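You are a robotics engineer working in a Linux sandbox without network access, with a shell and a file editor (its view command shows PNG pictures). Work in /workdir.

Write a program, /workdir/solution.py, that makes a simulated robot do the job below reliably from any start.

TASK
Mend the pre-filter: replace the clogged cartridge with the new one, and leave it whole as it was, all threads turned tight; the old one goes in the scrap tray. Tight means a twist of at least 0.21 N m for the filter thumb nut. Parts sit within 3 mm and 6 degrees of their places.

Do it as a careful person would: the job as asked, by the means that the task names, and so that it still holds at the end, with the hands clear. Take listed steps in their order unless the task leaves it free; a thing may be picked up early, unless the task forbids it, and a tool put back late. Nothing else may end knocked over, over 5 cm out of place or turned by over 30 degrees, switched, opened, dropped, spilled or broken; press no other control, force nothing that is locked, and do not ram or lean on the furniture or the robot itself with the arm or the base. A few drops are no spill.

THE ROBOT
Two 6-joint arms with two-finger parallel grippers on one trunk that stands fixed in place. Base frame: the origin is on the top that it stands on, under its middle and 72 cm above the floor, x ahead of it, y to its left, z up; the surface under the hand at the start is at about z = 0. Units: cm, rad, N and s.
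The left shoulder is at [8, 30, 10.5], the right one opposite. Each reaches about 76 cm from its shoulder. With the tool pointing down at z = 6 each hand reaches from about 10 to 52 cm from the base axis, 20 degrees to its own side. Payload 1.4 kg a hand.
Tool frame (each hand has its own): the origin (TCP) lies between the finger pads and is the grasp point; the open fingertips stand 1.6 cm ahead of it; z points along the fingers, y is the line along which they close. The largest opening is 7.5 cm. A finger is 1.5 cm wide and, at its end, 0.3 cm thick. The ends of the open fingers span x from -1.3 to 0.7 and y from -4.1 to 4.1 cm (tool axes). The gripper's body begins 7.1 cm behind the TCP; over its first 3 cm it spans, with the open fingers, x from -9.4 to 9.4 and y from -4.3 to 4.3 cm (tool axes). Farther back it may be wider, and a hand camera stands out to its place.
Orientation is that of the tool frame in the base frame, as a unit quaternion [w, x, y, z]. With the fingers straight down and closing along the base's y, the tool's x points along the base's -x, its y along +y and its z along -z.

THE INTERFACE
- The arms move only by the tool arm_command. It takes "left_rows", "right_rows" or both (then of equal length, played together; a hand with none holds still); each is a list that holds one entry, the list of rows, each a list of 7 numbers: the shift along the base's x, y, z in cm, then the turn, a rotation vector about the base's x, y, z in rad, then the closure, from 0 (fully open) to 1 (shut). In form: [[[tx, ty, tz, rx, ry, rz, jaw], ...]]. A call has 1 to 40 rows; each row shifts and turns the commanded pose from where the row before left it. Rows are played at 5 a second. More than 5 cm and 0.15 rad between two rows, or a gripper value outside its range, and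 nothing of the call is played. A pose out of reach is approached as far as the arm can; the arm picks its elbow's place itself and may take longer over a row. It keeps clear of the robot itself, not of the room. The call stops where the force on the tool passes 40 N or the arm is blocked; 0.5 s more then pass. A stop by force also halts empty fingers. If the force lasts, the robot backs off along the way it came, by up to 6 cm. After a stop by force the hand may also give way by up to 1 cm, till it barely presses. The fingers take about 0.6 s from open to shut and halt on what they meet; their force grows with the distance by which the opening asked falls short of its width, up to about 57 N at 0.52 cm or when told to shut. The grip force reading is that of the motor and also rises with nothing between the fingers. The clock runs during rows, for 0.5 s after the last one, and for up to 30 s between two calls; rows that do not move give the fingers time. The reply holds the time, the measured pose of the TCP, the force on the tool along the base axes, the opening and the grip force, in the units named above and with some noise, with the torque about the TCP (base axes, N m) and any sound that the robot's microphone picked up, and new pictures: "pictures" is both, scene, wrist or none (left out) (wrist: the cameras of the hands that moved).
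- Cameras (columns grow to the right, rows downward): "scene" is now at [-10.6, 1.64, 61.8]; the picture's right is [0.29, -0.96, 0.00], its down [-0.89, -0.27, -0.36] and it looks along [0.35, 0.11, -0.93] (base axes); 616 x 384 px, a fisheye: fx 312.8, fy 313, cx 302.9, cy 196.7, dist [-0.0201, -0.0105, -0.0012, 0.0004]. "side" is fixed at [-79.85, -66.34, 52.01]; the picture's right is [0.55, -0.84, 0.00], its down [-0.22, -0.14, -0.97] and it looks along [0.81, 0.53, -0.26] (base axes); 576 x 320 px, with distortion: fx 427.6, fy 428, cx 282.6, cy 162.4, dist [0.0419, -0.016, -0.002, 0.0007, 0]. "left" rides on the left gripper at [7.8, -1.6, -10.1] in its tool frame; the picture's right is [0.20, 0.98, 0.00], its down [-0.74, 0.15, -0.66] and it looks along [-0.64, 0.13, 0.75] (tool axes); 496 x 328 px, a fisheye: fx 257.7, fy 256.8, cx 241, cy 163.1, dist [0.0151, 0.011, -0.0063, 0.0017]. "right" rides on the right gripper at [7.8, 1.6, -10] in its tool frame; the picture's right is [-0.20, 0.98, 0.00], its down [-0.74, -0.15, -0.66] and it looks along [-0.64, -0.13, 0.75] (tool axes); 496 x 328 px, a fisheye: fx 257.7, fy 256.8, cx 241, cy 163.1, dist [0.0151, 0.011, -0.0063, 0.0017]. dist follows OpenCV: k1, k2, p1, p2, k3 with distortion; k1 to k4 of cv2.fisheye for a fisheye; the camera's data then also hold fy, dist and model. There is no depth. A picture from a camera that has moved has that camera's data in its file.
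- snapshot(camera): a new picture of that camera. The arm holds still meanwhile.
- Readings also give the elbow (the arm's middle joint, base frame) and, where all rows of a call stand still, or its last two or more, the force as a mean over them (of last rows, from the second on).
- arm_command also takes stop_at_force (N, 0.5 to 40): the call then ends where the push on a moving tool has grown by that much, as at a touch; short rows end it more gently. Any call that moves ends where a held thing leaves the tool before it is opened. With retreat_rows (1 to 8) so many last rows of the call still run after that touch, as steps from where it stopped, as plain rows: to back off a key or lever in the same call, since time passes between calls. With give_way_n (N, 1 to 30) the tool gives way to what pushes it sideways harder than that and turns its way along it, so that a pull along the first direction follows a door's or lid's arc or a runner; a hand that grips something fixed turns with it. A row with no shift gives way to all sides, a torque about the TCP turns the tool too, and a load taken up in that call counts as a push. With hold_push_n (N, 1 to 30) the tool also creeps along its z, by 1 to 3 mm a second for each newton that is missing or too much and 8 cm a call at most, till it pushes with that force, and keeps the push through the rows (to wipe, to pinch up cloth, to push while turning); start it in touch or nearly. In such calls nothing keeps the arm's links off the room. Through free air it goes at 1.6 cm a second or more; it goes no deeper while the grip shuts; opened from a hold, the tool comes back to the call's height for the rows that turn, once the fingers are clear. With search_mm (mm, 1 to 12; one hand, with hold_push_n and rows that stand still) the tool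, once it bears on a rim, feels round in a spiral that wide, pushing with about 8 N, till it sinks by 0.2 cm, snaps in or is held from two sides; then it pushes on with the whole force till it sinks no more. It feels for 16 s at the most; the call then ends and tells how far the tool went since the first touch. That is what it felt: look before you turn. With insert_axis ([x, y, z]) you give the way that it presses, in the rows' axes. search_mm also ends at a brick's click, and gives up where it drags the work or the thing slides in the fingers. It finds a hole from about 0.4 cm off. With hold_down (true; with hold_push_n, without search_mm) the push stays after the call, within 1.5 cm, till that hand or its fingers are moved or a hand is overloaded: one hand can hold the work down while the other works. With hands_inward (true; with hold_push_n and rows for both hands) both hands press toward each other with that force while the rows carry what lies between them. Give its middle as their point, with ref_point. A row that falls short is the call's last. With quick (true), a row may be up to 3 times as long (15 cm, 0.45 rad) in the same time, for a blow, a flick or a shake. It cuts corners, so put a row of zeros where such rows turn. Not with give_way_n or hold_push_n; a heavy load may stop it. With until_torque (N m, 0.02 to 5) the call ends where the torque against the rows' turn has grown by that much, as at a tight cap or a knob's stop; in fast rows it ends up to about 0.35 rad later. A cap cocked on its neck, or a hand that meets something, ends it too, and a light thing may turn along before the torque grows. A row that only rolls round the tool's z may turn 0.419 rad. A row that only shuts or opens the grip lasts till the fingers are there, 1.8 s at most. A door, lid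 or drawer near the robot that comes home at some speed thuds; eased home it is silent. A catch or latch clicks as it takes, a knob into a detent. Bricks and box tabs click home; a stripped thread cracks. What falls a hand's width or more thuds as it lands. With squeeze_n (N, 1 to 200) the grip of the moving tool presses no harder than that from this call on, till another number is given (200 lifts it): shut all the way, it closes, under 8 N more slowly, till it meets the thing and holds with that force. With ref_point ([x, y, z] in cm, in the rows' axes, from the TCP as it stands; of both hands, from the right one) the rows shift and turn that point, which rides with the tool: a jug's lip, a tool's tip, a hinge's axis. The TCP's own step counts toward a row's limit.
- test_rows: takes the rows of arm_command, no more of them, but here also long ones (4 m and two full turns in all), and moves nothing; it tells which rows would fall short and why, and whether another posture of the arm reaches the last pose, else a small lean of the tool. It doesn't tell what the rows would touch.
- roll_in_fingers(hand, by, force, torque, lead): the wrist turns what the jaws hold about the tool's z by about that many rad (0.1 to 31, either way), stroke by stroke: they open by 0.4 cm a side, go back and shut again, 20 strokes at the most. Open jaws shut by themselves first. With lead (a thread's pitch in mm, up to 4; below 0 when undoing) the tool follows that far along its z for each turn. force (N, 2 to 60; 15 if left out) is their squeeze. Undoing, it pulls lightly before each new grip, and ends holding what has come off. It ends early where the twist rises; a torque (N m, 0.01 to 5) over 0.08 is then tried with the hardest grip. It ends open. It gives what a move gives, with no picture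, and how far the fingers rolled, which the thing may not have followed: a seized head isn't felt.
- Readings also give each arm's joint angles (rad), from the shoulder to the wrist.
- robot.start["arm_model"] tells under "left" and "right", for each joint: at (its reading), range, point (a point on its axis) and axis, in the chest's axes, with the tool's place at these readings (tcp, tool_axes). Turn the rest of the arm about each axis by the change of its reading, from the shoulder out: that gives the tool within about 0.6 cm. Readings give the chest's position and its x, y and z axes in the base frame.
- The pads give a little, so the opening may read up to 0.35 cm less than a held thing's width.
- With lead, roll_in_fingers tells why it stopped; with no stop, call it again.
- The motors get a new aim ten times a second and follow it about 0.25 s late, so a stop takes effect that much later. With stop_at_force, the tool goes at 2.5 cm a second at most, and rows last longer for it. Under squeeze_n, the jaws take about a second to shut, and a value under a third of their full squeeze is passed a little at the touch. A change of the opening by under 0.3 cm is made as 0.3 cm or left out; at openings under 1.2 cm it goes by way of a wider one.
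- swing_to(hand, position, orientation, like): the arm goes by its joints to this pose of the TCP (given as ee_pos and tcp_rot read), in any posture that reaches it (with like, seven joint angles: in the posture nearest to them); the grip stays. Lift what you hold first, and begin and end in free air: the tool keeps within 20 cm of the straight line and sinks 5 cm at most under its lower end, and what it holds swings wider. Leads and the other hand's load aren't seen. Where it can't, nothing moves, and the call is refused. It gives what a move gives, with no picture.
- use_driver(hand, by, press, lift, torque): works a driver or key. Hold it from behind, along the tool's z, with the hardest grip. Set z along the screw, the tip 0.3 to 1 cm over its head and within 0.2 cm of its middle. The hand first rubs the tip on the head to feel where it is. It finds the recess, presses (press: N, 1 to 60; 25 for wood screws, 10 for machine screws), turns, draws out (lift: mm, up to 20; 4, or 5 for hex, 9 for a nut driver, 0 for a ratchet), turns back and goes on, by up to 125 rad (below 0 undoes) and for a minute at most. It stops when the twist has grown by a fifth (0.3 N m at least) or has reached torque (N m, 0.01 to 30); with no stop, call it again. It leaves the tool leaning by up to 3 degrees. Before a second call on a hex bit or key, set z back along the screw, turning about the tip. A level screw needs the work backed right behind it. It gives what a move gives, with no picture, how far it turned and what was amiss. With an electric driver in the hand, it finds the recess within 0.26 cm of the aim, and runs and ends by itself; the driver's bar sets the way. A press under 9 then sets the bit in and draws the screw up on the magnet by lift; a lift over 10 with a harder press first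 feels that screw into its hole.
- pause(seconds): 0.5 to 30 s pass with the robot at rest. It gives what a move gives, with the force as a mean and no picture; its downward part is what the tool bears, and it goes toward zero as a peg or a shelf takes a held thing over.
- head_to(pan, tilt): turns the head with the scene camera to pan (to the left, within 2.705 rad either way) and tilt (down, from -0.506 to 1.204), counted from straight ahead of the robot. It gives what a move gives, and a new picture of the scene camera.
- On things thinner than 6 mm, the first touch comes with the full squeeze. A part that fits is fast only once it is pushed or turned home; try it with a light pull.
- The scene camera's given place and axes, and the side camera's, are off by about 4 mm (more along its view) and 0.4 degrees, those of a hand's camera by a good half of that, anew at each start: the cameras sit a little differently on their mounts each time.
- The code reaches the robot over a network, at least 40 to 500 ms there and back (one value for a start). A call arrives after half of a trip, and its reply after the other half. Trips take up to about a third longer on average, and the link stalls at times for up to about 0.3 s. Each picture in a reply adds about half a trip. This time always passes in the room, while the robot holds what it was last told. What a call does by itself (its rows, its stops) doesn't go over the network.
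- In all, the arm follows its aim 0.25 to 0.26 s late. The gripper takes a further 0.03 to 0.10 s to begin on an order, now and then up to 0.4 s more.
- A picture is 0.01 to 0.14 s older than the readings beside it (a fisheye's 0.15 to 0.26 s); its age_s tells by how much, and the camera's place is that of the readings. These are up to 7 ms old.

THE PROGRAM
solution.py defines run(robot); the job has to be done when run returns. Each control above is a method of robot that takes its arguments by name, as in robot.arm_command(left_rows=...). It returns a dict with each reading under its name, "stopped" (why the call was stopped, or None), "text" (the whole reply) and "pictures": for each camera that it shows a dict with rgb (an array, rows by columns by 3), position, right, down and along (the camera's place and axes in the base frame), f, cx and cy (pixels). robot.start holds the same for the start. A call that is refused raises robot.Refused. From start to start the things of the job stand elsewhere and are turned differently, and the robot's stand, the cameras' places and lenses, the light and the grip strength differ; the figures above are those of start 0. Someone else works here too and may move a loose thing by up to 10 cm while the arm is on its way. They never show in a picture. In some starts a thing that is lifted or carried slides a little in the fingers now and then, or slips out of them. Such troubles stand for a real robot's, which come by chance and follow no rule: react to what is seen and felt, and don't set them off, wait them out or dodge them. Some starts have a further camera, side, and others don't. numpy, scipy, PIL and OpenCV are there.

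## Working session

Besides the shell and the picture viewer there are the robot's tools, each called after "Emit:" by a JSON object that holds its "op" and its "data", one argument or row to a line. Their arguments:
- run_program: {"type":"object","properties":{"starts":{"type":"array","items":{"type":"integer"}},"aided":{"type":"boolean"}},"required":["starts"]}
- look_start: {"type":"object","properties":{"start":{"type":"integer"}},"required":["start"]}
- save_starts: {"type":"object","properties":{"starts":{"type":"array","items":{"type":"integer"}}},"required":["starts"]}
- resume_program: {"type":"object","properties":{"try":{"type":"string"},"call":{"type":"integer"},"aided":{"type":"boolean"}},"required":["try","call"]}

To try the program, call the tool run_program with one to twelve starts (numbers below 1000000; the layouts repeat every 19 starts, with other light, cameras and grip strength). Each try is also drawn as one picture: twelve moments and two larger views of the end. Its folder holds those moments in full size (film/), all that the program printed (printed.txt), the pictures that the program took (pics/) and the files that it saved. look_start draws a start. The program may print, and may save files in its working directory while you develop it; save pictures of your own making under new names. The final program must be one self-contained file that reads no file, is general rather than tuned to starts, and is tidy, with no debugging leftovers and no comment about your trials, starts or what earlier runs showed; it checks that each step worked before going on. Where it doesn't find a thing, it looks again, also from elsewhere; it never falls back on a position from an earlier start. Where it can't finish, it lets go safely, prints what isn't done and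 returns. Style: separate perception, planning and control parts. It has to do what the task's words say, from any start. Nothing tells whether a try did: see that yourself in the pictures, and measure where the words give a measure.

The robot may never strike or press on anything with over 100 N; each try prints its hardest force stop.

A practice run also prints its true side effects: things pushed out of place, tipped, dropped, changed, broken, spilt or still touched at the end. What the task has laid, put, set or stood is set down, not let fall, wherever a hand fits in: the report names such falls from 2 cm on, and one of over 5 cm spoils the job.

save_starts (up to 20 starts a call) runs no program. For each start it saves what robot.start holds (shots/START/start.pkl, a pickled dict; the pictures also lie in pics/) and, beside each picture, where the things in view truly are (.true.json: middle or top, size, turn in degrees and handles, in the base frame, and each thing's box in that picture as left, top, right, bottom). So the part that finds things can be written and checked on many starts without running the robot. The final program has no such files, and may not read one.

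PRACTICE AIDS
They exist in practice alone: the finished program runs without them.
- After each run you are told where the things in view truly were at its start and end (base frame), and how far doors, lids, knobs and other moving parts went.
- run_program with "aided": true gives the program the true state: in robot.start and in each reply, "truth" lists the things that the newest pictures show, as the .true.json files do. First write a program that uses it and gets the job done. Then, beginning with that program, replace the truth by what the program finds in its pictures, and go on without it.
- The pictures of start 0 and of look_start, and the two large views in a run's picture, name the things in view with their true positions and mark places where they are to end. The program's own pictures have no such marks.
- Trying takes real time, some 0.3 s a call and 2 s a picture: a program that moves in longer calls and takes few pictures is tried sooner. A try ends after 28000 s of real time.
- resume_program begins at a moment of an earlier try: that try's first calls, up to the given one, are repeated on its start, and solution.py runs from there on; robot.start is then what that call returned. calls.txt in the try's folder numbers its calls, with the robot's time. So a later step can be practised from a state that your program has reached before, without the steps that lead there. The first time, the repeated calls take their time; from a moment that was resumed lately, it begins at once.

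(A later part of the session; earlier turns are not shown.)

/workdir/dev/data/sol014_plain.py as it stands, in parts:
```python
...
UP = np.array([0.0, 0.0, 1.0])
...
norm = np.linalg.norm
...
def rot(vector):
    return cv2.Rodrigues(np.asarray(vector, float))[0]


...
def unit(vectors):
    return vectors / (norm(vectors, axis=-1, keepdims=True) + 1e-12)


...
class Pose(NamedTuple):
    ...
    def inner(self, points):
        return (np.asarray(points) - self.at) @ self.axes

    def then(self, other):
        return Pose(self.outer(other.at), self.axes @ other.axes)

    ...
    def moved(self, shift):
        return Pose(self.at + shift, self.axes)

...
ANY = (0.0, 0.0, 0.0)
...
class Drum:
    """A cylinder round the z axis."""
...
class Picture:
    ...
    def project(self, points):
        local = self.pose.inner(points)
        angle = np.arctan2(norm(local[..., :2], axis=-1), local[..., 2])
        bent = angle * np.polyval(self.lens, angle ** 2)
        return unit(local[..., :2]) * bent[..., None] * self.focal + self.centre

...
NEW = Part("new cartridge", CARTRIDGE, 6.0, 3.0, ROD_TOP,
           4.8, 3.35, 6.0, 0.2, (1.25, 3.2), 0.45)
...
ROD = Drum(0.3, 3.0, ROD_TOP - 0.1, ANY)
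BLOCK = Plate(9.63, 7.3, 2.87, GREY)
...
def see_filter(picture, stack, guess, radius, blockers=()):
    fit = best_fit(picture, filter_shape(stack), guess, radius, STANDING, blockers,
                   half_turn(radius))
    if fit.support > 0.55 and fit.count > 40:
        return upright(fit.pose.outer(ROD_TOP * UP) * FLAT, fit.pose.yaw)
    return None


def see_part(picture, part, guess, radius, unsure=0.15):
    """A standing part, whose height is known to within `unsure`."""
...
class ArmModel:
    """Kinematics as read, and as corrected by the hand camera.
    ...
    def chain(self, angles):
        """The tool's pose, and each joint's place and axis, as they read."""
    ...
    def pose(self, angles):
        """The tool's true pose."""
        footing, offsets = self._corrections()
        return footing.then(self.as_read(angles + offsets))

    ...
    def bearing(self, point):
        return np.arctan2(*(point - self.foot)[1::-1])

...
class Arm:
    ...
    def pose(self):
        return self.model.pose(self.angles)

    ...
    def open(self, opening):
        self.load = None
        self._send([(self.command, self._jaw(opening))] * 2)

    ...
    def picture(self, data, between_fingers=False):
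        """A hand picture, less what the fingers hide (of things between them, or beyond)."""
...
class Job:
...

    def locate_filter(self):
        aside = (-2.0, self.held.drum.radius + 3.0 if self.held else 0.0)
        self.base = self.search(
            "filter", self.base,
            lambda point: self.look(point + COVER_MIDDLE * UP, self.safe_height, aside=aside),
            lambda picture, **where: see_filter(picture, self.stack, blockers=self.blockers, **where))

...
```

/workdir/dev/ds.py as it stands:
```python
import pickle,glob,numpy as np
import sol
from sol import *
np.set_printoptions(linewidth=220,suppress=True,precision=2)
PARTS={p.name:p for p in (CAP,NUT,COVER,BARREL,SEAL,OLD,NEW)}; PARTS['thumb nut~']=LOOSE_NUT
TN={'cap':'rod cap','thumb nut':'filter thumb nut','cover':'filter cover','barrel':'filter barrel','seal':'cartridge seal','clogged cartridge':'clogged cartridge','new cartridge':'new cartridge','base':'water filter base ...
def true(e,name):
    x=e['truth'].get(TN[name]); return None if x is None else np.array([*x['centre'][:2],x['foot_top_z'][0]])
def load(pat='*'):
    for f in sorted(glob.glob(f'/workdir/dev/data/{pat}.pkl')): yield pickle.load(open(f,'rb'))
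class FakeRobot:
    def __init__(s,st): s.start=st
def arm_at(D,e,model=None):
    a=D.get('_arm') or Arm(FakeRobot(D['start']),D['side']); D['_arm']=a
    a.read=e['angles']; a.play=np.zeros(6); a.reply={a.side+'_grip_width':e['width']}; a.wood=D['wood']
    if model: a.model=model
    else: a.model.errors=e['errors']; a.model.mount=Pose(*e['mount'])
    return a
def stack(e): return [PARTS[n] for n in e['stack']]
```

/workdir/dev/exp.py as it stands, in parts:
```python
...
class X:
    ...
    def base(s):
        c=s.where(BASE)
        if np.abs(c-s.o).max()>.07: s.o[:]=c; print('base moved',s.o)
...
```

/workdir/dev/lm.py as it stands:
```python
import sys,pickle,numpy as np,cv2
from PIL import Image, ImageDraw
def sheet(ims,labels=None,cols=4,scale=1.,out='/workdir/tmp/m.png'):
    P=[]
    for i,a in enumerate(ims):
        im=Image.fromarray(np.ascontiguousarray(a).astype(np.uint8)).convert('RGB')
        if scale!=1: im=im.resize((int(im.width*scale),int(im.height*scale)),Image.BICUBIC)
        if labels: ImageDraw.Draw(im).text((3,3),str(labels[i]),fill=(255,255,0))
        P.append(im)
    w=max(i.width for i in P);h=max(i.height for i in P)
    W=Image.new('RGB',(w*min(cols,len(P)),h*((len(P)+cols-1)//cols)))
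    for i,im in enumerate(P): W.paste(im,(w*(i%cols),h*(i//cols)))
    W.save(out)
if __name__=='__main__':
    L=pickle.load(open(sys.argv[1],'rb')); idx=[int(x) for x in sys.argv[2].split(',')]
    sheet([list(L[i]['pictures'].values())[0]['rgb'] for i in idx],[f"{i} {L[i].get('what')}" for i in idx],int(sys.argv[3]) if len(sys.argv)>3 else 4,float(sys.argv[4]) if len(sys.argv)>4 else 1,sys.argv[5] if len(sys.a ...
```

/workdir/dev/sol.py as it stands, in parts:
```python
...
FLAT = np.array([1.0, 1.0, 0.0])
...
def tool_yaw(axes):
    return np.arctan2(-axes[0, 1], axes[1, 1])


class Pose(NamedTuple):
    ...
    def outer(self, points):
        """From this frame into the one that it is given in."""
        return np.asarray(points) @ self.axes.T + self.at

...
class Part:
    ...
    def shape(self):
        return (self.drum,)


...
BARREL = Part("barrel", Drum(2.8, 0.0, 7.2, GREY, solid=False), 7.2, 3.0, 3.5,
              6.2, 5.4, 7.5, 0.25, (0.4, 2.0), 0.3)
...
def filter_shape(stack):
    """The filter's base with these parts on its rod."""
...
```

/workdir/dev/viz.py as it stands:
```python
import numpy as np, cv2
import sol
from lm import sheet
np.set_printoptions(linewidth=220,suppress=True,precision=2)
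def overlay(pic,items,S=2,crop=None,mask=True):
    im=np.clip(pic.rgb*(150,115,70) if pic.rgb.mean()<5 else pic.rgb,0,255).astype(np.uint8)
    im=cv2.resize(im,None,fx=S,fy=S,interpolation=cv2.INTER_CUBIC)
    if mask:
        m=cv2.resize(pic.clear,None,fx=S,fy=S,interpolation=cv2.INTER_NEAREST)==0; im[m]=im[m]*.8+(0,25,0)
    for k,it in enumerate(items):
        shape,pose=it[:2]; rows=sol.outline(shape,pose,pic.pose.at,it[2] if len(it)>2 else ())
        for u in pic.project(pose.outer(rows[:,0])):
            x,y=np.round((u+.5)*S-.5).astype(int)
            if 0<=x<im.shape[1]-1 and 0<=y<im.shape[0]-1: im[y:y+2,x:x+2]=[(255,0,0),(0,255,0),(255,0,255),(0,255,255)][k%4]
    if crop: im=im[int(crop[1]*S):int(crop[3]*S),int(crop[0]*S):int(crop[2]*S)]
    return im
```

```bash
cd /workdir/dev; cat > c2.py <<'E'
# observations for studying the arm's error: rays to parts with known places, touches, filter sightings
from ds import *
out=[]
for D in load('014_*'):
    v,lm,s=D['sight']; O=dict(st=D['st'],side=D['side'],start={k:D['start'][k] for k in D['start'] if k!='pictures'},sight=v,lm=lm,rays=[],touch=[])
    O['start']['pictures']={D['side']:{k:x for k,x in D['start']['pictures'][D['side']].items() if k!='rgb'}}
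    cal=[e for e in D['pics'] if e['why']=='sight_filter']; O['base']=true(cal[-1],'base'); O['mount']=D['pics'][-1]['mount']
    for e in D['pics']:
        a=arm_at(D,e)
        if e['why']=='locate_part' and e['part']!='barrel' and TN[e['part']] in e['fresh']:
            part=PARTS[e['part']]; pic=a.picture(e['data']); p=see_part(pic,part,Pose(e['loose'][e['part']][0]),2.5,.5)
            if p:
                c=p.at+part.height*.7*UP; O['rays'].append((e['angles'],pic.pose.inner(c),true(e,e['part'])+part.height*.7*UP,e['part']))
    last=D['pics'][-1]
    for t in D['touch']:
        if t['why']=='set_down' and not(D['st']=='30' and t['held']=='cover'):
            O['touch'].append((t['angles'],t['grasp'],.4 if t['scrap'] else 0.,t['held']))
    print(D['st'],len(O['rays']),len(O['touch'])); out.append(O)
pickle.dump(out,open('data/obs.pk','wb'))
E
python c2.py; cat > c3.py <<'E'
from ds import *
from scipy.optimize import least_squares
OO=pickle.load(open('data/obs.pk','rb'))
names='fx fy fz frx fry j1 j2 j3 j4 j5 j6 tx ty tz sag2 sag3 l2 l3'.split()
def fk(M,x,q):
    t,pl,ax=M.chain(q); r=lambda p:norm((t.at-p)[:2])
    q=q+x[5:11]; q[1]+=x[14]*(r(pl[1])-25)/25; q[2]+=x[15]*(r(pl[2])-20)/25
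    t,pl,ax=M.chain(q); t=t.moved(x[16]*unit(pl[2]-pl[1])+x[17]*unit(pl[3]-pl[2])).then(Pose(x[11:14]))
    R=rot([x[3],x[4],0]); return Pose(M.foot-R@M.foot+x[:3],R).then(t)
def parts(M,O,x,base):
    mt=Pose(*O['mount']); S=[];Rr=[];T=[]
    for q,p,w,h in O['sight']:
        c=fk(M,x,q).then(mt).then(Pose(*p)); S.append(np.linalg.cholesky(w).T@np.r_[np.r_[base[:2],h]-c.at,np.cross(c.axes[:,2],UP)[:2]])
    for q,loc,tr,n in O['rays']:
        c=fk(M,x,q).then(mt); u=unit(c.axes@loc); d=tr-c.at; Rr.append(d-u*(d@u))
    for q,g,h,n in O['touch']: T.append(fk(M,x,q).then(Pose(*g)).at[2]-h)
    return np.array(S),np.array(Rr).reshape(-1,3),np.array(T)
def fit(O,sp,full):
    M=ArmModel(O['start'],O['side']); sp=np.array(sp,float); on=sp>0
    def X(y): x=np.zeros(len(sp)); x[on]=y[2:]*sp[on]; return x
    B=lambda y: (O['base'][:2]+.04*y[:2]) if full else O['lm'][:2]+.5*y[:2]
    def res(y):
        S,R,T=parts(M,O,X(y),B(y)); S=S/(1+(S**2).sum(1,keepdims=True)/25)**.25
        return np.r_[y,S.ravel(),*((R.ravel()/.1,T/.2) if full else ())]
    r=least_squares(res,np.zeros(on.sum()+2),max_nfev=8); return M,X(r.x),B(r.x),r.cost*2
if __name__=='__main__':
  for sp in ([1,1,1,.025,.025]+[.04]*6+[0]*7,[0,0,0,0,0]+[.04]*6+[0]*7,[0,0,0,0,0]+[.04]*6+[1,1,1]+[0]*4,[.3,.3,.3,.003,.003]+[.04]*6+[1,1,1]+[.02,.02,.5,.5]):
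    tot=0;print(sp)
    for O in OO:
        M,x,b,c=fit(O,sp,True); tot+=c; print(O['st'],f'{c:5.0f}',x[:3],np.degrees(x[3:11]),x[11:14],np.degrees(x[14:16]),x[16:])
    print('total',tot)
E
python c3.py
```

```text
19 3 6
20 0 2
23 3 6
24 6 6
25 3 7
26 4 7
30 0 2
34 0 3
35 0 1
37 6 6
[1, 1, 1, 0.025, 0.025, 0.04, 0.04, 0.04, 0.04, 0.04, 0.04, 0, 0, 0, 0, 0, 0, 0]
19   141 [ 1.28  0.31 -1.07] [-0.56 -0.98 -0.75  0.72 -1.45  4.17 -2.58  0.53] [0. 0. 0.] [0. 0.] [0. 0.]
20   111 [-1.11 -0.72 -0.1 ] [-0.33 -1.15  0.25  0.69 -0.46 -2.99 -0.71  3.54] [0. 0. 0.] [0. 0.] [0. 0.]
23   156 [-0.07 -0.36 -0.29] [ 0.02 -0.75  0.67  0.2  -0.59  0.17  1.39 -4.94] [0. 0. 0.] [0. 0.] [0. 0.]
24   185 [ 0.19 -0.13 -0.23] [-0.1  -0.82  0.44  0.93 -0.51  0.45  1.35 -0.86] [0. 0. 0.] [0. 0.] [0. 0.]
25    55 [ 0.36  0.08 -0.34] [ 0.28 -1.02 -0.49  0.29 -0.32  0.81 -1.04 -2.58] [0. 0. 0.] [0. 0.] [0. 0.]
26    63 [-0.88 -0.09 -0.36] [ 0.3  -1.03  0.01  0.81 -1.04 -1.52  0.51  1.94] [0. 0. 0.] [0. 0.] [0. 0.]
30   132 [-1.11  0.68 -0.37] [ 0.26 -0.12  1.63  0.28 -1.64 -3.1   0.11 -3.42] [0. 0. 0.] [0. 0.] [0. 0.]
34    86 [-0.3  -0.54 -0.32] [-0.25 -1.45 -0.02  1.33 -1.21 -0.7   0.26  5.18] [0. 0. 0.] [0. 0.] [0. 0.]
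35    93 [-0.34  0.38 -0.13] [ 0.42 -0.12  0.42 -0.26 -0.28 -0.75  1.36  3.15] [0. 0. 0.] [0. 0.] [0. 0.]
37   207 [ 1.27 -0.37 -0.57] [ 0.02 -0.77 -0.61  0.8  -0.67  3.24 -0.91 -6.4 ] [0. 0. 0.] [0. 0.] [0. 0.]
total 1229.811337007948
[0, 0, 0, 0, 0, 0.04, 0.04, 0.04, 0.04, 0.04, 0.04, 0, 0, 0, 0, 0, 0, 0]
19   766 [0. 0. 0.] [ 0.    0.   -1.89 -0.04  0.88  1.94 -1.63  2.4 ] [0. 0. 0.] [0. 0.] [0. 0.]
20   322 [0. 0. 0.] [ 0.    0.    2.41 -2.55  1.13 -1.98  0.22  3.91] [0. 0. 0.] [0. 0.] [0. 0.]
23   257 [0. 0. 0.] [ 0.    0.    1.13 -0.95  0.33 -0.21  1.24 -5.37] [0. 0. 0.] [0. 0.] [0. 0.]
24   232 [0. 0. 0.] [ 0.    0.    1.    0.84 -0.17 -0.12  2.11 -0.07] [0. 0. 0.] [0. 0.] [0. 0.]
25   118 [0. 0. 0.] [ 0.    0.   -0.21  0.19  0.52  0.08  0.05 -1.3 ] [0. 0. 0.] [0. 0.] [0. 0.]
26   422 [0. 0. 0.] [ 0.    0.    1.42 -1.2   0.99 -2.04  1.05  1.22] [0. 0. 0.] [0. 0.] [0. 0.]
30   189 [0. 0. 0.] [ 0.    0.    3.23 -1.79  1.57 -4.04  0.36 -3.2 ] [0. 0. 0.] [0. 0.] [0. 0.]
34   157 [0. 0. 0.] [ 0.    0.    1.97 -0.63  0.68 -1.12  1.77  6.67] [0. 0. 0.] [0. 0.] [0. 0.]
35   104 [0. 0. 0.] [ 0.    0.    1.07 -0.81  0.97 -1.1   1.66  3.41] [0. 0. 0.] [0. 0.] [0. 0.]
37   904 [0. 0. 0.] [ 0.    0.   -1.16  1.64 -0.35  1.37  0.11 -2.29] [0. 0. 0.] [0. 0.] [0. 0.]
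total 3471.0784237970793
[0, 0, 0, 0, 0, 0.04, 0.04, 0.04, 0.04, 0.04, 0.04, 1, 1, 1, 0, 0, 0, 0]
19   746 [0. 0. 0.] [ 0.    0.   -1.81  0.18 -1.4   4.07 -1.58  3.02] [-0.06  0.04  0.92] [0. 0.] [0. 0.]
20   271 [0. 0. 0.] [ 0.    0.    2.23 -3.11  4.53 -4.82  0.12  3.34] [-0.17  0.06 -1.31] [0. 0.] [0. 0.]
23   256 [0. 0. 0.] [ 0.    0.    1.15 -1.03  0.78 -0.58  1.25 -5.32] [-0.02  0.   -0.17] [0. 0.] [0. 0.]
24   219 [0. 0. 0.] [ 0.    0.    0.92  0.72 -0.19  0.06  2.06 -0.46] [-0.08 -0.05  0.08] [0. 0.] [0. 0.]
25   110 [0. 0. 0.] [ 0.    0.   -0.25  0.21 -0.59  1.17  0.01 -1.6 ] [-0.06 -0.03  0.48] [0. 0.] [0. 0.]
26   397 [0. 0. 0.] [ 0.    0.    1.16 -1.35  0.59 -1.47  0.98  0.27] [-0.09  0.17  0.26] [0. 0.] [0. 0.]
30   168 [0. 0. 0.] [ 0.    0.    3.22 -1.97  2.25 -4.49  0.36 -3.17] [-0.12 -0.   -0.19] [0. 0.] [0. 0.]
34   127 [0. 0. 0.] [ 0.    0.    1.79 -1.08  3.01 -2.97  1.68  6.11] [-0.15  0.1  -0.83] [0. 0.] [0. 0.]
35    82 [0. 0. 0.] [ 0.    0.    1.07 -1.06  1.8  -1.67  1.64  3.39] [-0.12  0.   -0.23] [0. 0.] [0. 0.]
37   805 [0. 0. 0.] [ 0.    0.   -1.04  2.04 -5.42  6.15  0.18 -2.2 ] [-0.1   0.04  2.11] [0. 0.] [0. 0.]
total 3181.1831063922646
[0.3, 0.3, 0.3, 0.003, 0.003, 0.04, 0.04, 0.04, 0.04, 0.04, 0.04, 1, 1, 1, 0.02, 0.02, 0.5, 0.5]
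19   134 [ 1.2   0.27 -0.61] [-0.1  -0.36 -0.42 -1.13  1.68  2.28 -2.15  0.95] [-0.11  0.01 -0.97] [0.6  0.49] [-0.56  0.18]
20   134 [-0.92 -0.69 -0.04] [-0.19 -0.33  1.54 -0.6   0.74 -2.89 -0.1   3.8 ] [-0.07  0.04 -0.34] [ 1.29 -0.1 ] [-0.3   0.22]
23   150 [-0.11 -0.36 -0.31] [-0.04 -0.14  0.86 -1.18 -0.02  0.86  1.49 -4.46] [-0.05  0.05  0.03] [ 0.78 -1.02] [-0.17  0.39]
24   176 [ 0.18 -0.18 -0.34] [ 0.13 -0.39  0.67  0.26 -0.03  0.34  1.67 -0.89] [-0.11 -0.03 -0.26] [ 0.33 -0.19] [-0.12 -0.01]
25    65 [ 0.23 -0.08 -0.18] [ 0.26 -0.55 -0.41  0.12 -0.54  1.19 -0.6  -2.26] [-0.08 -0.01  0.12] [ 0.13 -0.37] [-0.17 -0.17]
26    63 [-0.88 -0.07 -0.25] [-0.02 -0.35  0.26 -0.36 -0.18 -1.74  0.93  1.81] [-0.12  0.09 -0.13] [ 0.62 -0.16] [-0.14  0.04]
30   133 [-0.36  0.55 -0.29] [ 0.02 -0.07  2.93 -0.11 -0.76 -3.34  0.28 -3.25] [-0.09  0.   -0.47] [ 0.41 -0.34] [-0.46 -0.1 ]
34   100 [-0.24 -0.37 -0.32] [-0.17 -0.42  1.12 -0.18  0.36 -1.29  1.21  5.82] [-0.11  0.06 -0.45] [-0.65 -0.38] [-0.13  0.05]
35    77 [-0.04  0.01 -0.3 ] [ 0.06 -0.08  0.9  -0.65  0.97 -1.19  1.54  3.34] [-0.13  0.01 -0.36] [ 0.53 -0.59] [-0.01 -0.15]
37   202 [ 1.22 -0.45 -0.55] [ 0.2  -0.39 -0.49  0.2  -0.44  3.29 -0.68 -6.11] [-0.15  0.02 -0.22] [0.26 0.19] [-0.23 -0.11]
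total 1233.724002610167
```

```bash
cd /workdir/dev; cat > c4.py <<'E'
from c3 import *
for sp in ([1,1,1,.025,.025]+[.04]*6+[0]*7,[1,1,1,.006,.006]+[.04]*6+[0]*7,[1,1,1,.003,.003]+[.04]*6+[0]*7,[1,1,1,.002,.01]+[.04]*6+[0]*7,[1,1,1,0,0]+[.04]*6+[0]*7,[1,1,.5,.004,.004]+[.02,.015,.015,.05,.025,.07]+[0]*7,[1,1,.5,.004,.004]+[.02,.015,.015,.05,.025,.07]+[.15,0,.3,.01,.01,0,0]):
    Z=[];R=[];C=[]
    for O in OO:
        M,x,b,c=fit(O,sp,False); S,r,T=parts(M,O,x,b); Z+=list(T); C.append(c)
    print(sp,f'touch mean {np.mean(Z)*10:.1f} sd {np.std(Z)*10:.1f} max {np.abs(Z).max()*10:.1f} cost {np.sum(C):.0f}')
O=OO[3]; M,x,b,c=fit(O,[1,1,.5,.004,.004]+[.02,.015,.015,.05,.025,.07]+[0]*7,False)
for O in OO:
    M,x,b,c=fit(O,[1,1,.5,.004,.004]+[.02,.015,.015,.05,.025,.07]+[0]*7,False); mt=Pose(*O['mount'])
    E=[]
    for q,p,w,h in O['sight']:
        c=fk(M,x,q).then(mt).then(Pose(*p)); e=(c.at-np.r_[b[:2],h])@rot(M.bearing(c.at)*UP); E.append(e*10)
    print(O['st'],' | '.join(' '.join(f'{v:4.1f}' for v in e) for e in E))
E
python c4.py
```

```text
[1, 1, 1, 0.025, 0.025, 0.04, 0.04, 0.04, 0.04, 0.04, 0.04, 0, 0, 0, 0, 0, 0, 0] touch mean 1.4 sd 3.2 max 13.1 cost 1122
[1, 1, 1, 0.006, 0.006, 0.04, 0.04, 0.04, 0.04, 0.04, 0.04, 0, 0, 0, 0, 0, 0, 0] touch mean 0.3 sd 2.4 max 6.0 cost 1162
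[1, 1, 1, 0.003, 0.003, 0.04, 0.04, 0.04, 0.04, 0.04, 0.04, 0, 0, 0, 0, 0, 0, 0] touch mean -0.5 sd 2.4 max 7.3 cost 1199
[1, 1, 1, 0.002, 0.01, 0.04, 0.04, 0.04, 0.04, 0.04, 0.04, 0, 0, 0, 0, 0, 0, 0] touch mean -0.3 sd 1.9 max 5.5 cost 1156
[1, 1, 1, 0, 0, 0.04, 0.04, 0.04, 0.04, 0.04, 0.04, 0, 0, 0, 0, 0, 0, 0] touch mean -1.2 sd 2.6 max 8.5 cost 1229
[1, 1, 0.5, 0.004, 0.004, 0.02, 0.015, 0.015, 0.05, 0.025, 0.07, 0, 0, 0, 0, 0, 0, 0] touch mean 0.1 sd 2.3 max 6.7 cost 1181
[1, 1, 0.5, 0.004, 0.004, 0.02, 0.015, 0.015, 0.05, 0.025, 0.07, 0.15, 0, 0.3, 0.01, 0.01, 0, 0] touch mean 0.3 sd 2.3 max 5.7 cost 1071
19  0.1  0.0  0.0 |  0.8 -0.4 -0.3 |  0.4  0.3  0.8 |  0.5  0.9 -1.1 | -0.2 -0.4 -1.0 |  0.3 -0.3 -0.6 |  0.2 -0.6  0.4 | -0.4  0.1 -0.1 |  0.0  1.1  0.7 | -1.2 -0.0 -0.0
20  0.3  0.2 -0.5 |  0.8 -0.2  0.1 | -0.3  0.3 -0.1 |  0.4 -0.0 -0.7 | -0.8 -0.5 -0.3 | -0.0  0.2  0.5 |  0.1 -0.7 -0.1 | -0.3  0.2 -0.2 |  0.1 -0.0  0.0 |  0.6 -0.0 -0.4
23  1.2 -0.1 -0.5 | -0.1 -0.1 -0.4 | -0.3  0.0  0.0 |  0.2  0.1 -0.2 |  0.1 -0.8  1.0 | -0.4 -0.3  0.4 |  0.6 -0.5  0.2 | -0.1  0.8  0.7 | -0.6  0.1  0.2 | -0.2  0.1 -0.4
24  0.1  0.1  0.4 |  0.3  0.1 -0.9 | -0.1  0.4  0.8 |  1.1  0.2 -1.9 |  0.1 -1.0 -0.7 | -0.2 -0.8  0.1 | -0.3 -1.4  0.1 |  0.0  1.6  0.8 |  0.1  0.9  0.5 | -0.6  0.6  0.1
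25  0.6 -0.4  0.3 |  0.1  0.3  0.1 |  0.2 -0.2 -0.3 | -0.3 -0.3 -0.5 | -0.2 -0.5  0.4 |  0.0  0.6  0.4 | -0.1  1.0  0.2 | -0.5 -0.1 -0.1
26  0.1 -0.2 -0.1 |  0.3 -0.4  0.6 |  0.2 -0.2 -0.6 | -0.5  0.4 -0.0 | -0.4 -0.8  0.3 |  0.5 -0.2 -0.4 | -0.4  0.2 -0.1 |  0.4  2.4  0.4 | -0.0  0.2  0.2
30  0.3  0.3 -0.1 |  0.5  0.1 -1.0 | -0.2  0.2  0.5 |  0.0 -0.2 -0.1 |  0.1 -1.7  0.3 | -0.1 -0.5  0.0 |  0.2 -0.7 -0.1 | -0.7  0.7  0.3 |  0.2  0.5  0.0 | -0.4  0.7  0.2
34  0.1 -0.2 -0.1 |  0.2 -0.5  0.7 |  0.2 -0.1 -0.4 | -0.2  0.8  0.4 |  0.1 -1.7  0.5 |  0.1 -0.3 -0.5 |  0.1  0.7  0.2 | -0.3  0.9  0.1 | -0.4  0.4 -0.1
35  0.1 -0.1  0.2 |  0.0 -0.2 -0.1 |  0.2 -0.2  0.1 | -0.5  0.5 -0.5 |  0.3 -1.3 -0.3 |  0.1 -0.4 -0.3 | -0.4 -1.1 -0.0 |  0.0  1.2  0.2 |  0.1  1.1  0.3 |  0.2  0.3 -0.1
37  0.2  0.2 -0.5 |  1.3  0.5 -0.9 | -0.2  0.2  0.7 | -0.6  0.4 -0.5 |  0.9 -1.4 -0.2 |  0.1 -1.1  0.0 | -0.0 -1.8 -0.2 |  0.0  1.1  0.5 |  0.1  1.5  1.2 | -0.5 -0.3 -0.2
```

```bash
cd /workdir/dev; cat > v3.py <<'E'
from ds import *
from lm import sheet
ims=[];lab=[]
for D in load('014_*'):
    n=0
    for e in D['pics']:
        if (e['part']=='barrel' and n<1) or (e['held']=='barrel' and e['why']=='measure_grasp'):
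            n+=e['part']=='barrel'
            ims.append(cv2.resize(e['data']['rgb'][0:260,110:370],None,fx=1.5,fy=1.5,interpolation=cv2.INTER_CUBIC)); lab.append(f"{D['st']} {e['i']}")
sheet(ims,lab,4,1)
E
python v3.py
```

```text
(no output)
```

View /workdir/tmp/m.png

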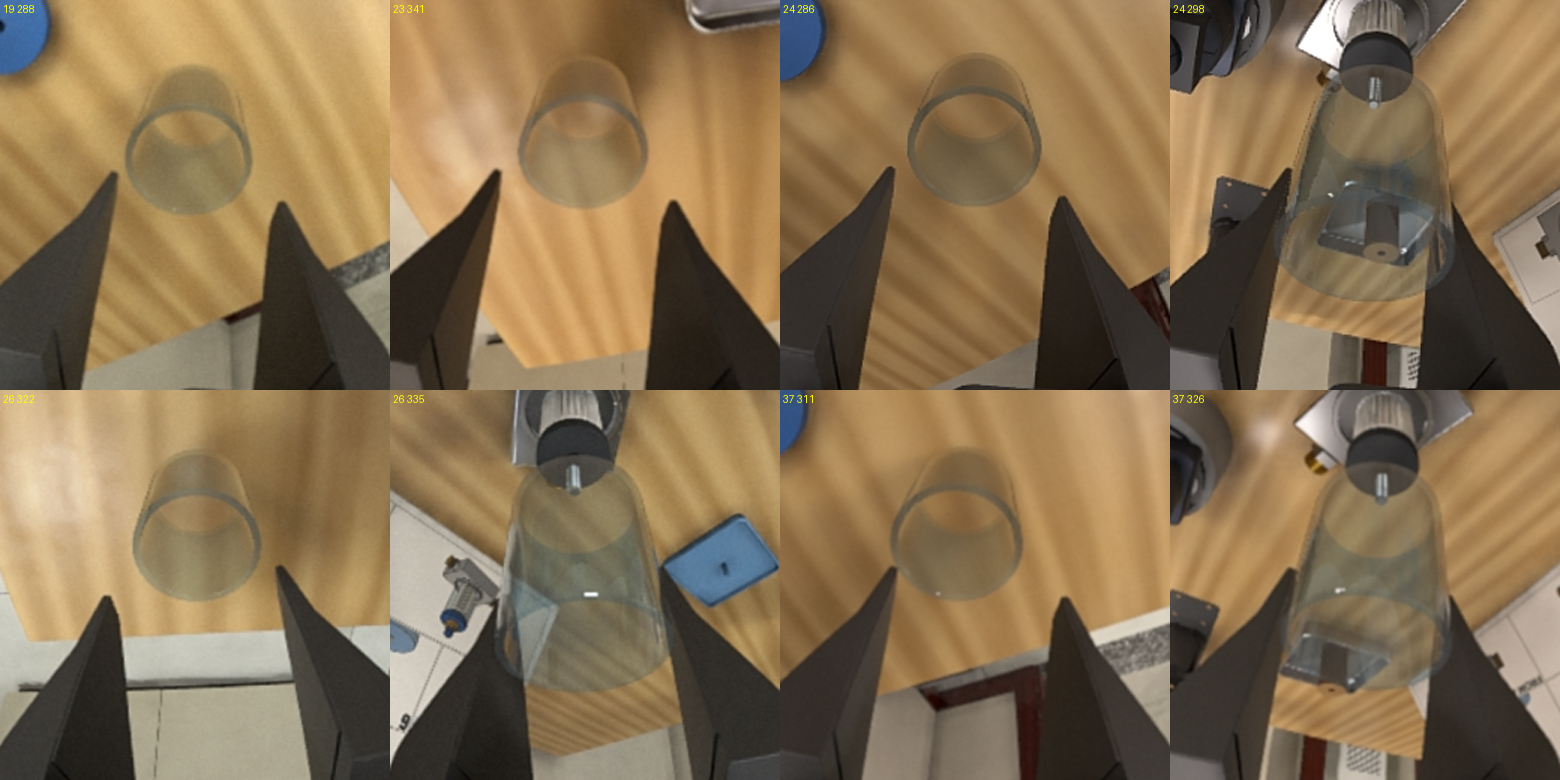

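```bash
cd /workdir/dev; cat > v4.py <<'E'
from ds import *
from lm import sheet
from viz import overlay
ims=[];lab=[]
for D in load('014_*'):
    for e in D['pics']:
        if e['held']=='new cartridge' and e['why']=='locate_filter' and D['st'] in('24','26','37'):
            a=arm_at(D,e); pic=a.picture(e['data']); b=see_filter(pic,[],Pose(*e['base']),2.5,[((replace(NEW.drum,solid=True),),a.pose.then(Pose(*e['grasp'])))])
            u=pic.project(b.at+3*UP); cr=(u[0]-50,max(0,u[1]-45),u[0]+50,max(0,u[1]-45)+110)
            ims.append(overlay(pic,[],5,cr,False)); lab.append(D['st'])
            ims.append(overlay(pic,[((Drum(2.5,3.0,3.5,ANY,lid=True),),b),((BLOCK,ROD),b),((Drum(3.2,3.0,3.5,ANY,lid=True),),b)],5,cr,False)); lab.append(D['st'])
sheet(ims[0::2]+ims[1::2],None,3,1)
E
python v4.py
```

```text
(no output)
```

View /workdir/tmp/m.png

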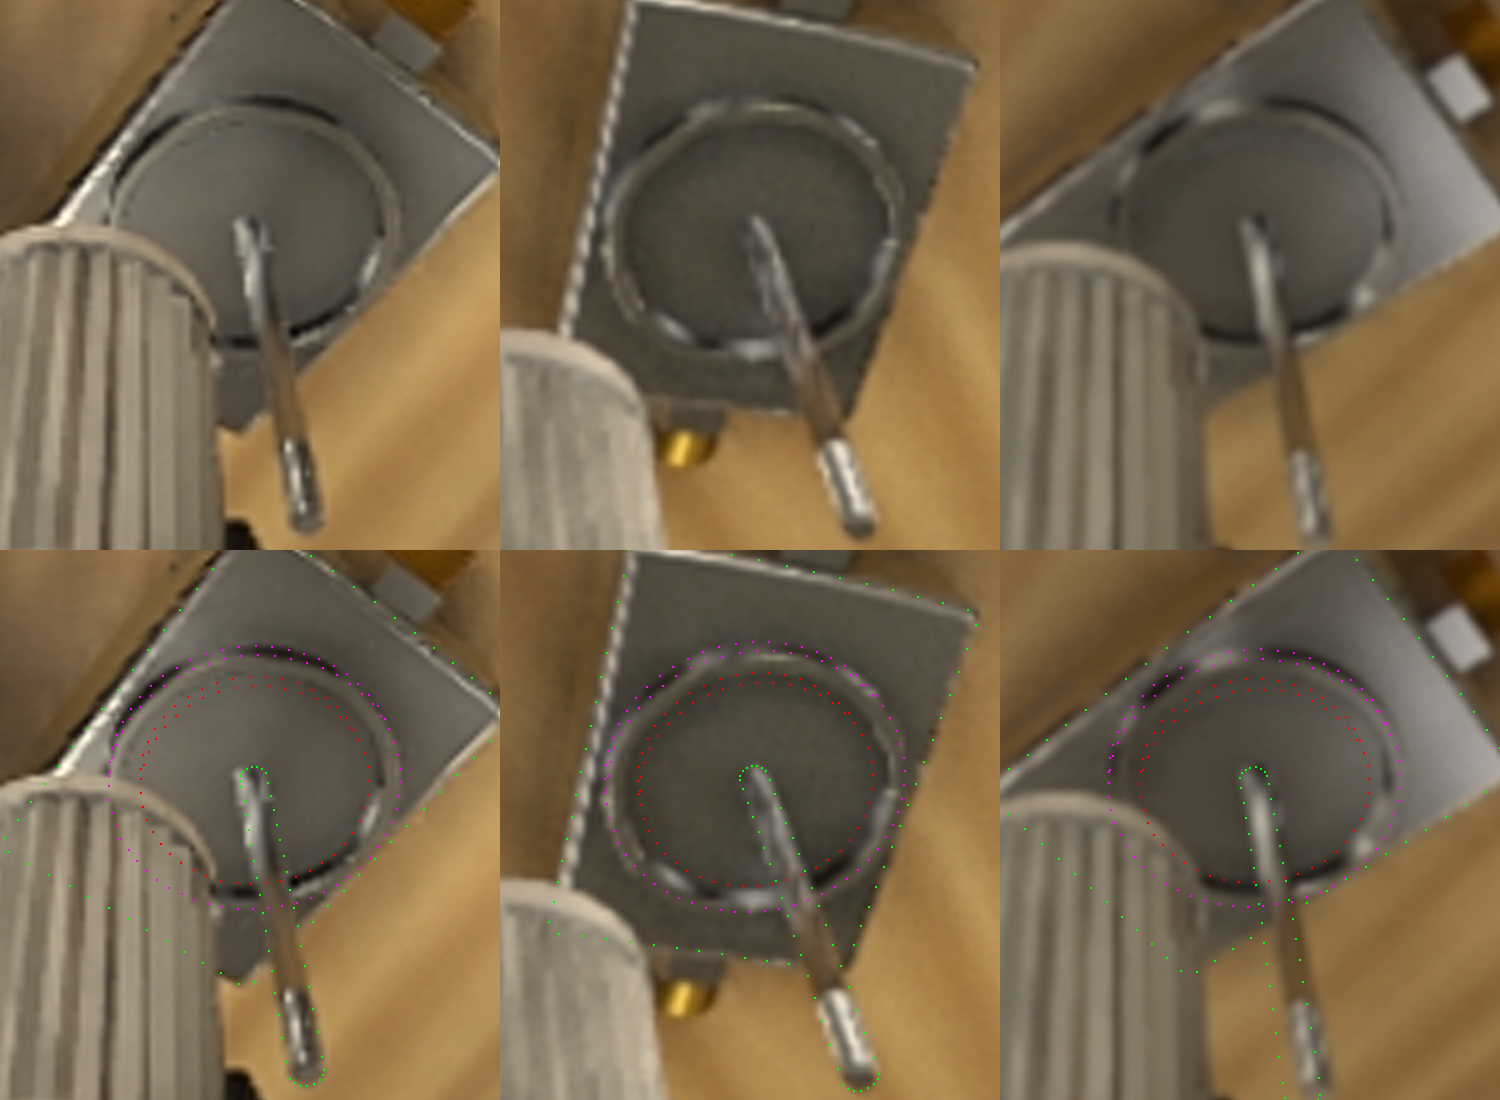

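```bash
cd /workdir/dev; cat > g1.py <<'E'
from ds import *
import sol,sys
from viz import overlay; from lm import sheet
E=[]
for D in load('014_*'):
    for e in D['pics']:
        if e['why']=='measure_grasp': E.append((D,e))
    D['pics']=None
def gap(D,e,shape=None,spread=(.3,.3,.15,.005,.005,.05),ims=None,held=None):
    a=arm_at(D,e); part=PARTS[e['held']]; hp=a.pose.then(Pose(*e['grasp'])); st=stack(e)
    bl=[((replace(part.drum,solid=True),),hp)]
    pic=a.picture(e['data']); sh=shape(st) if shape else filter_shape(st)
    f=pic.fit(sh,Pose(*e['base']),np.array(spread),bl)
    tp,tb=true(e,e['held']),true(e,'base'); x=e['truth'][TN[e['held']]]; zc=(x['foot_top_z'][0]+x['foot_top_z'][1]+2*x['centre'][2])/4
    rod=f.pose.outer(zc*UP)
    p2=a.picture(e['data'],between_fingers=part is not BARREL); c=hp.outer(part.height/2*UP); ray=c-p2.pose.at
    g=hp.moved(ray*(rod[2]-c[2])/ray[2]*.5+.5*(rod[2]-c[2])*UP)
    h=p2.fit(held or part.shape,g,np.array([.3,.1,.001,.01,.02,0]))
    off=(h.pose.outer(part.height/2*UP)-rod); err=(off-(tp-tb))*FLAT@rot(tool_yaw(a.pose.axes)*UP)
    if ims is not None: ims.append(overlay(pic,[(sh,f.pose,bl),(held or part.shape,h.pose)],2,(130,0,350,230)))
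    return err*10,f,h,(f.pose.at[2])*10
if __name__=='__main__':
    ims=[];lab=[]
    for D,e in sorted(E,key=lambda x:x[1]['held']):
        err,f,h,dz=gap(D,e,ims=ims); err2=gap(D,e,lambda st:tuple(p for p in filter_shape(st) if p is not ROD))[0]; lab.append(D['st'])
        print(D['st'],e['held'],err[:2],err2[:2],f'filter s{f.support:.2f} n{f.count} dz {dz:.1f} held s{h.support:.2f} n{h.count}')
    sheet(ims[::2],lab[::2],4,.9)
E
python g1.py
```

```text
24 barrel [-1.5  -0.02] [-1.5  -0.02] filter s0.82 n66 dz -0.7 held s0.35 n115
26 barrel [-0.84 -0.55] [-0.84 -0.55] filter s0.89 n65 dz -0.2 held s0.43 n119
37 barrel [-1.27 -0.48] [-1.27 -0.48] filter s0.93 n76 dz 0.1 held s0.22 n114
24 cap [0.39 0.91] [0.39 0.91] filter s0.83 n135 dz -0.8 held s0.91 n30
37 cap [-0.35  1.65] [-0.35  1.65] filter s0.87 n148 dz -0.2 held s0.81 n29
24 cover [-1.1   0.27] [-1.1   0.27] filter s0.72 n106 dz -0.9 held s0.88 n100
26 cover [-1.   -0.07] [-1.   -0.07] filter s0.76 n110 dz -0.0 held s0.96 n101
37 cover [-1.46  1.19] [-1.46  1.19] filter s0.72 n113 dz 0.5 held s0.78 n96
19 new cartridge [1.11 0.87] [1.13 0.77] filter s0.72 n81 dz 0.4 held s0.70 n118
23 new cartridge [1.38 1.3 ] [1.49 1.36] filter s0.69 n80 dz -1.0 held s0.69 n118
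24 new cartridge [0.87 1.76] [1.63 0.95] filter s0.83 n75 dz -2.3 held s0.58 n121
25 new cartridge [-0.38  0.96] [0.19 0.34] filter s0.79 n73 dz 0.2 held s0.71 n105
26 new cartridge [-2.7   0.45] [-2.51  0.99] filter s0.67 n76 dz -1.2 held s0.63 n116
37 new cartridge [-0.58  1.56] [-0.54  1.  ] filter s0.70 n81 dz -0.6 held s0.63 n112
19 seal [ 1.19 -0.93] [ 1.19 -0.93] filter s0.88 n137 dz 0.1 held s0.62 n60
23 seal [ 3.   -0.13] [ 3.   -0.13] filter s0.66 n129 dz 0.1 held s0.68 n60
24 seal [0.73 1.55] [0.73 1.55] filter s0.79 n129 dz -2.1 held s0.87 n57
25 seal [0.79 1.02] [0.79 1.02] filter s0.79 n130 dz -0.3 held s0.71 n60
26 seal [1.33 2.52] [1.33 2.52] filter s0.77 n138 dz 1.2 held s0.63 n58
37 seal [ 1.61 -1.18] [ 1.61 -1.18] filter s0.91 n134 dz 0.3 held s0.63 n60
24 thumb nut [-0.33  0.43] [-0.33  0.43] filter s0.85 n106 dz -0.1 held s0.85 n45
37 thumb nut [0.18 1.02] [0.18 1.02] filter s0.88 n108 dz 0.1 held s0.87 n47
```

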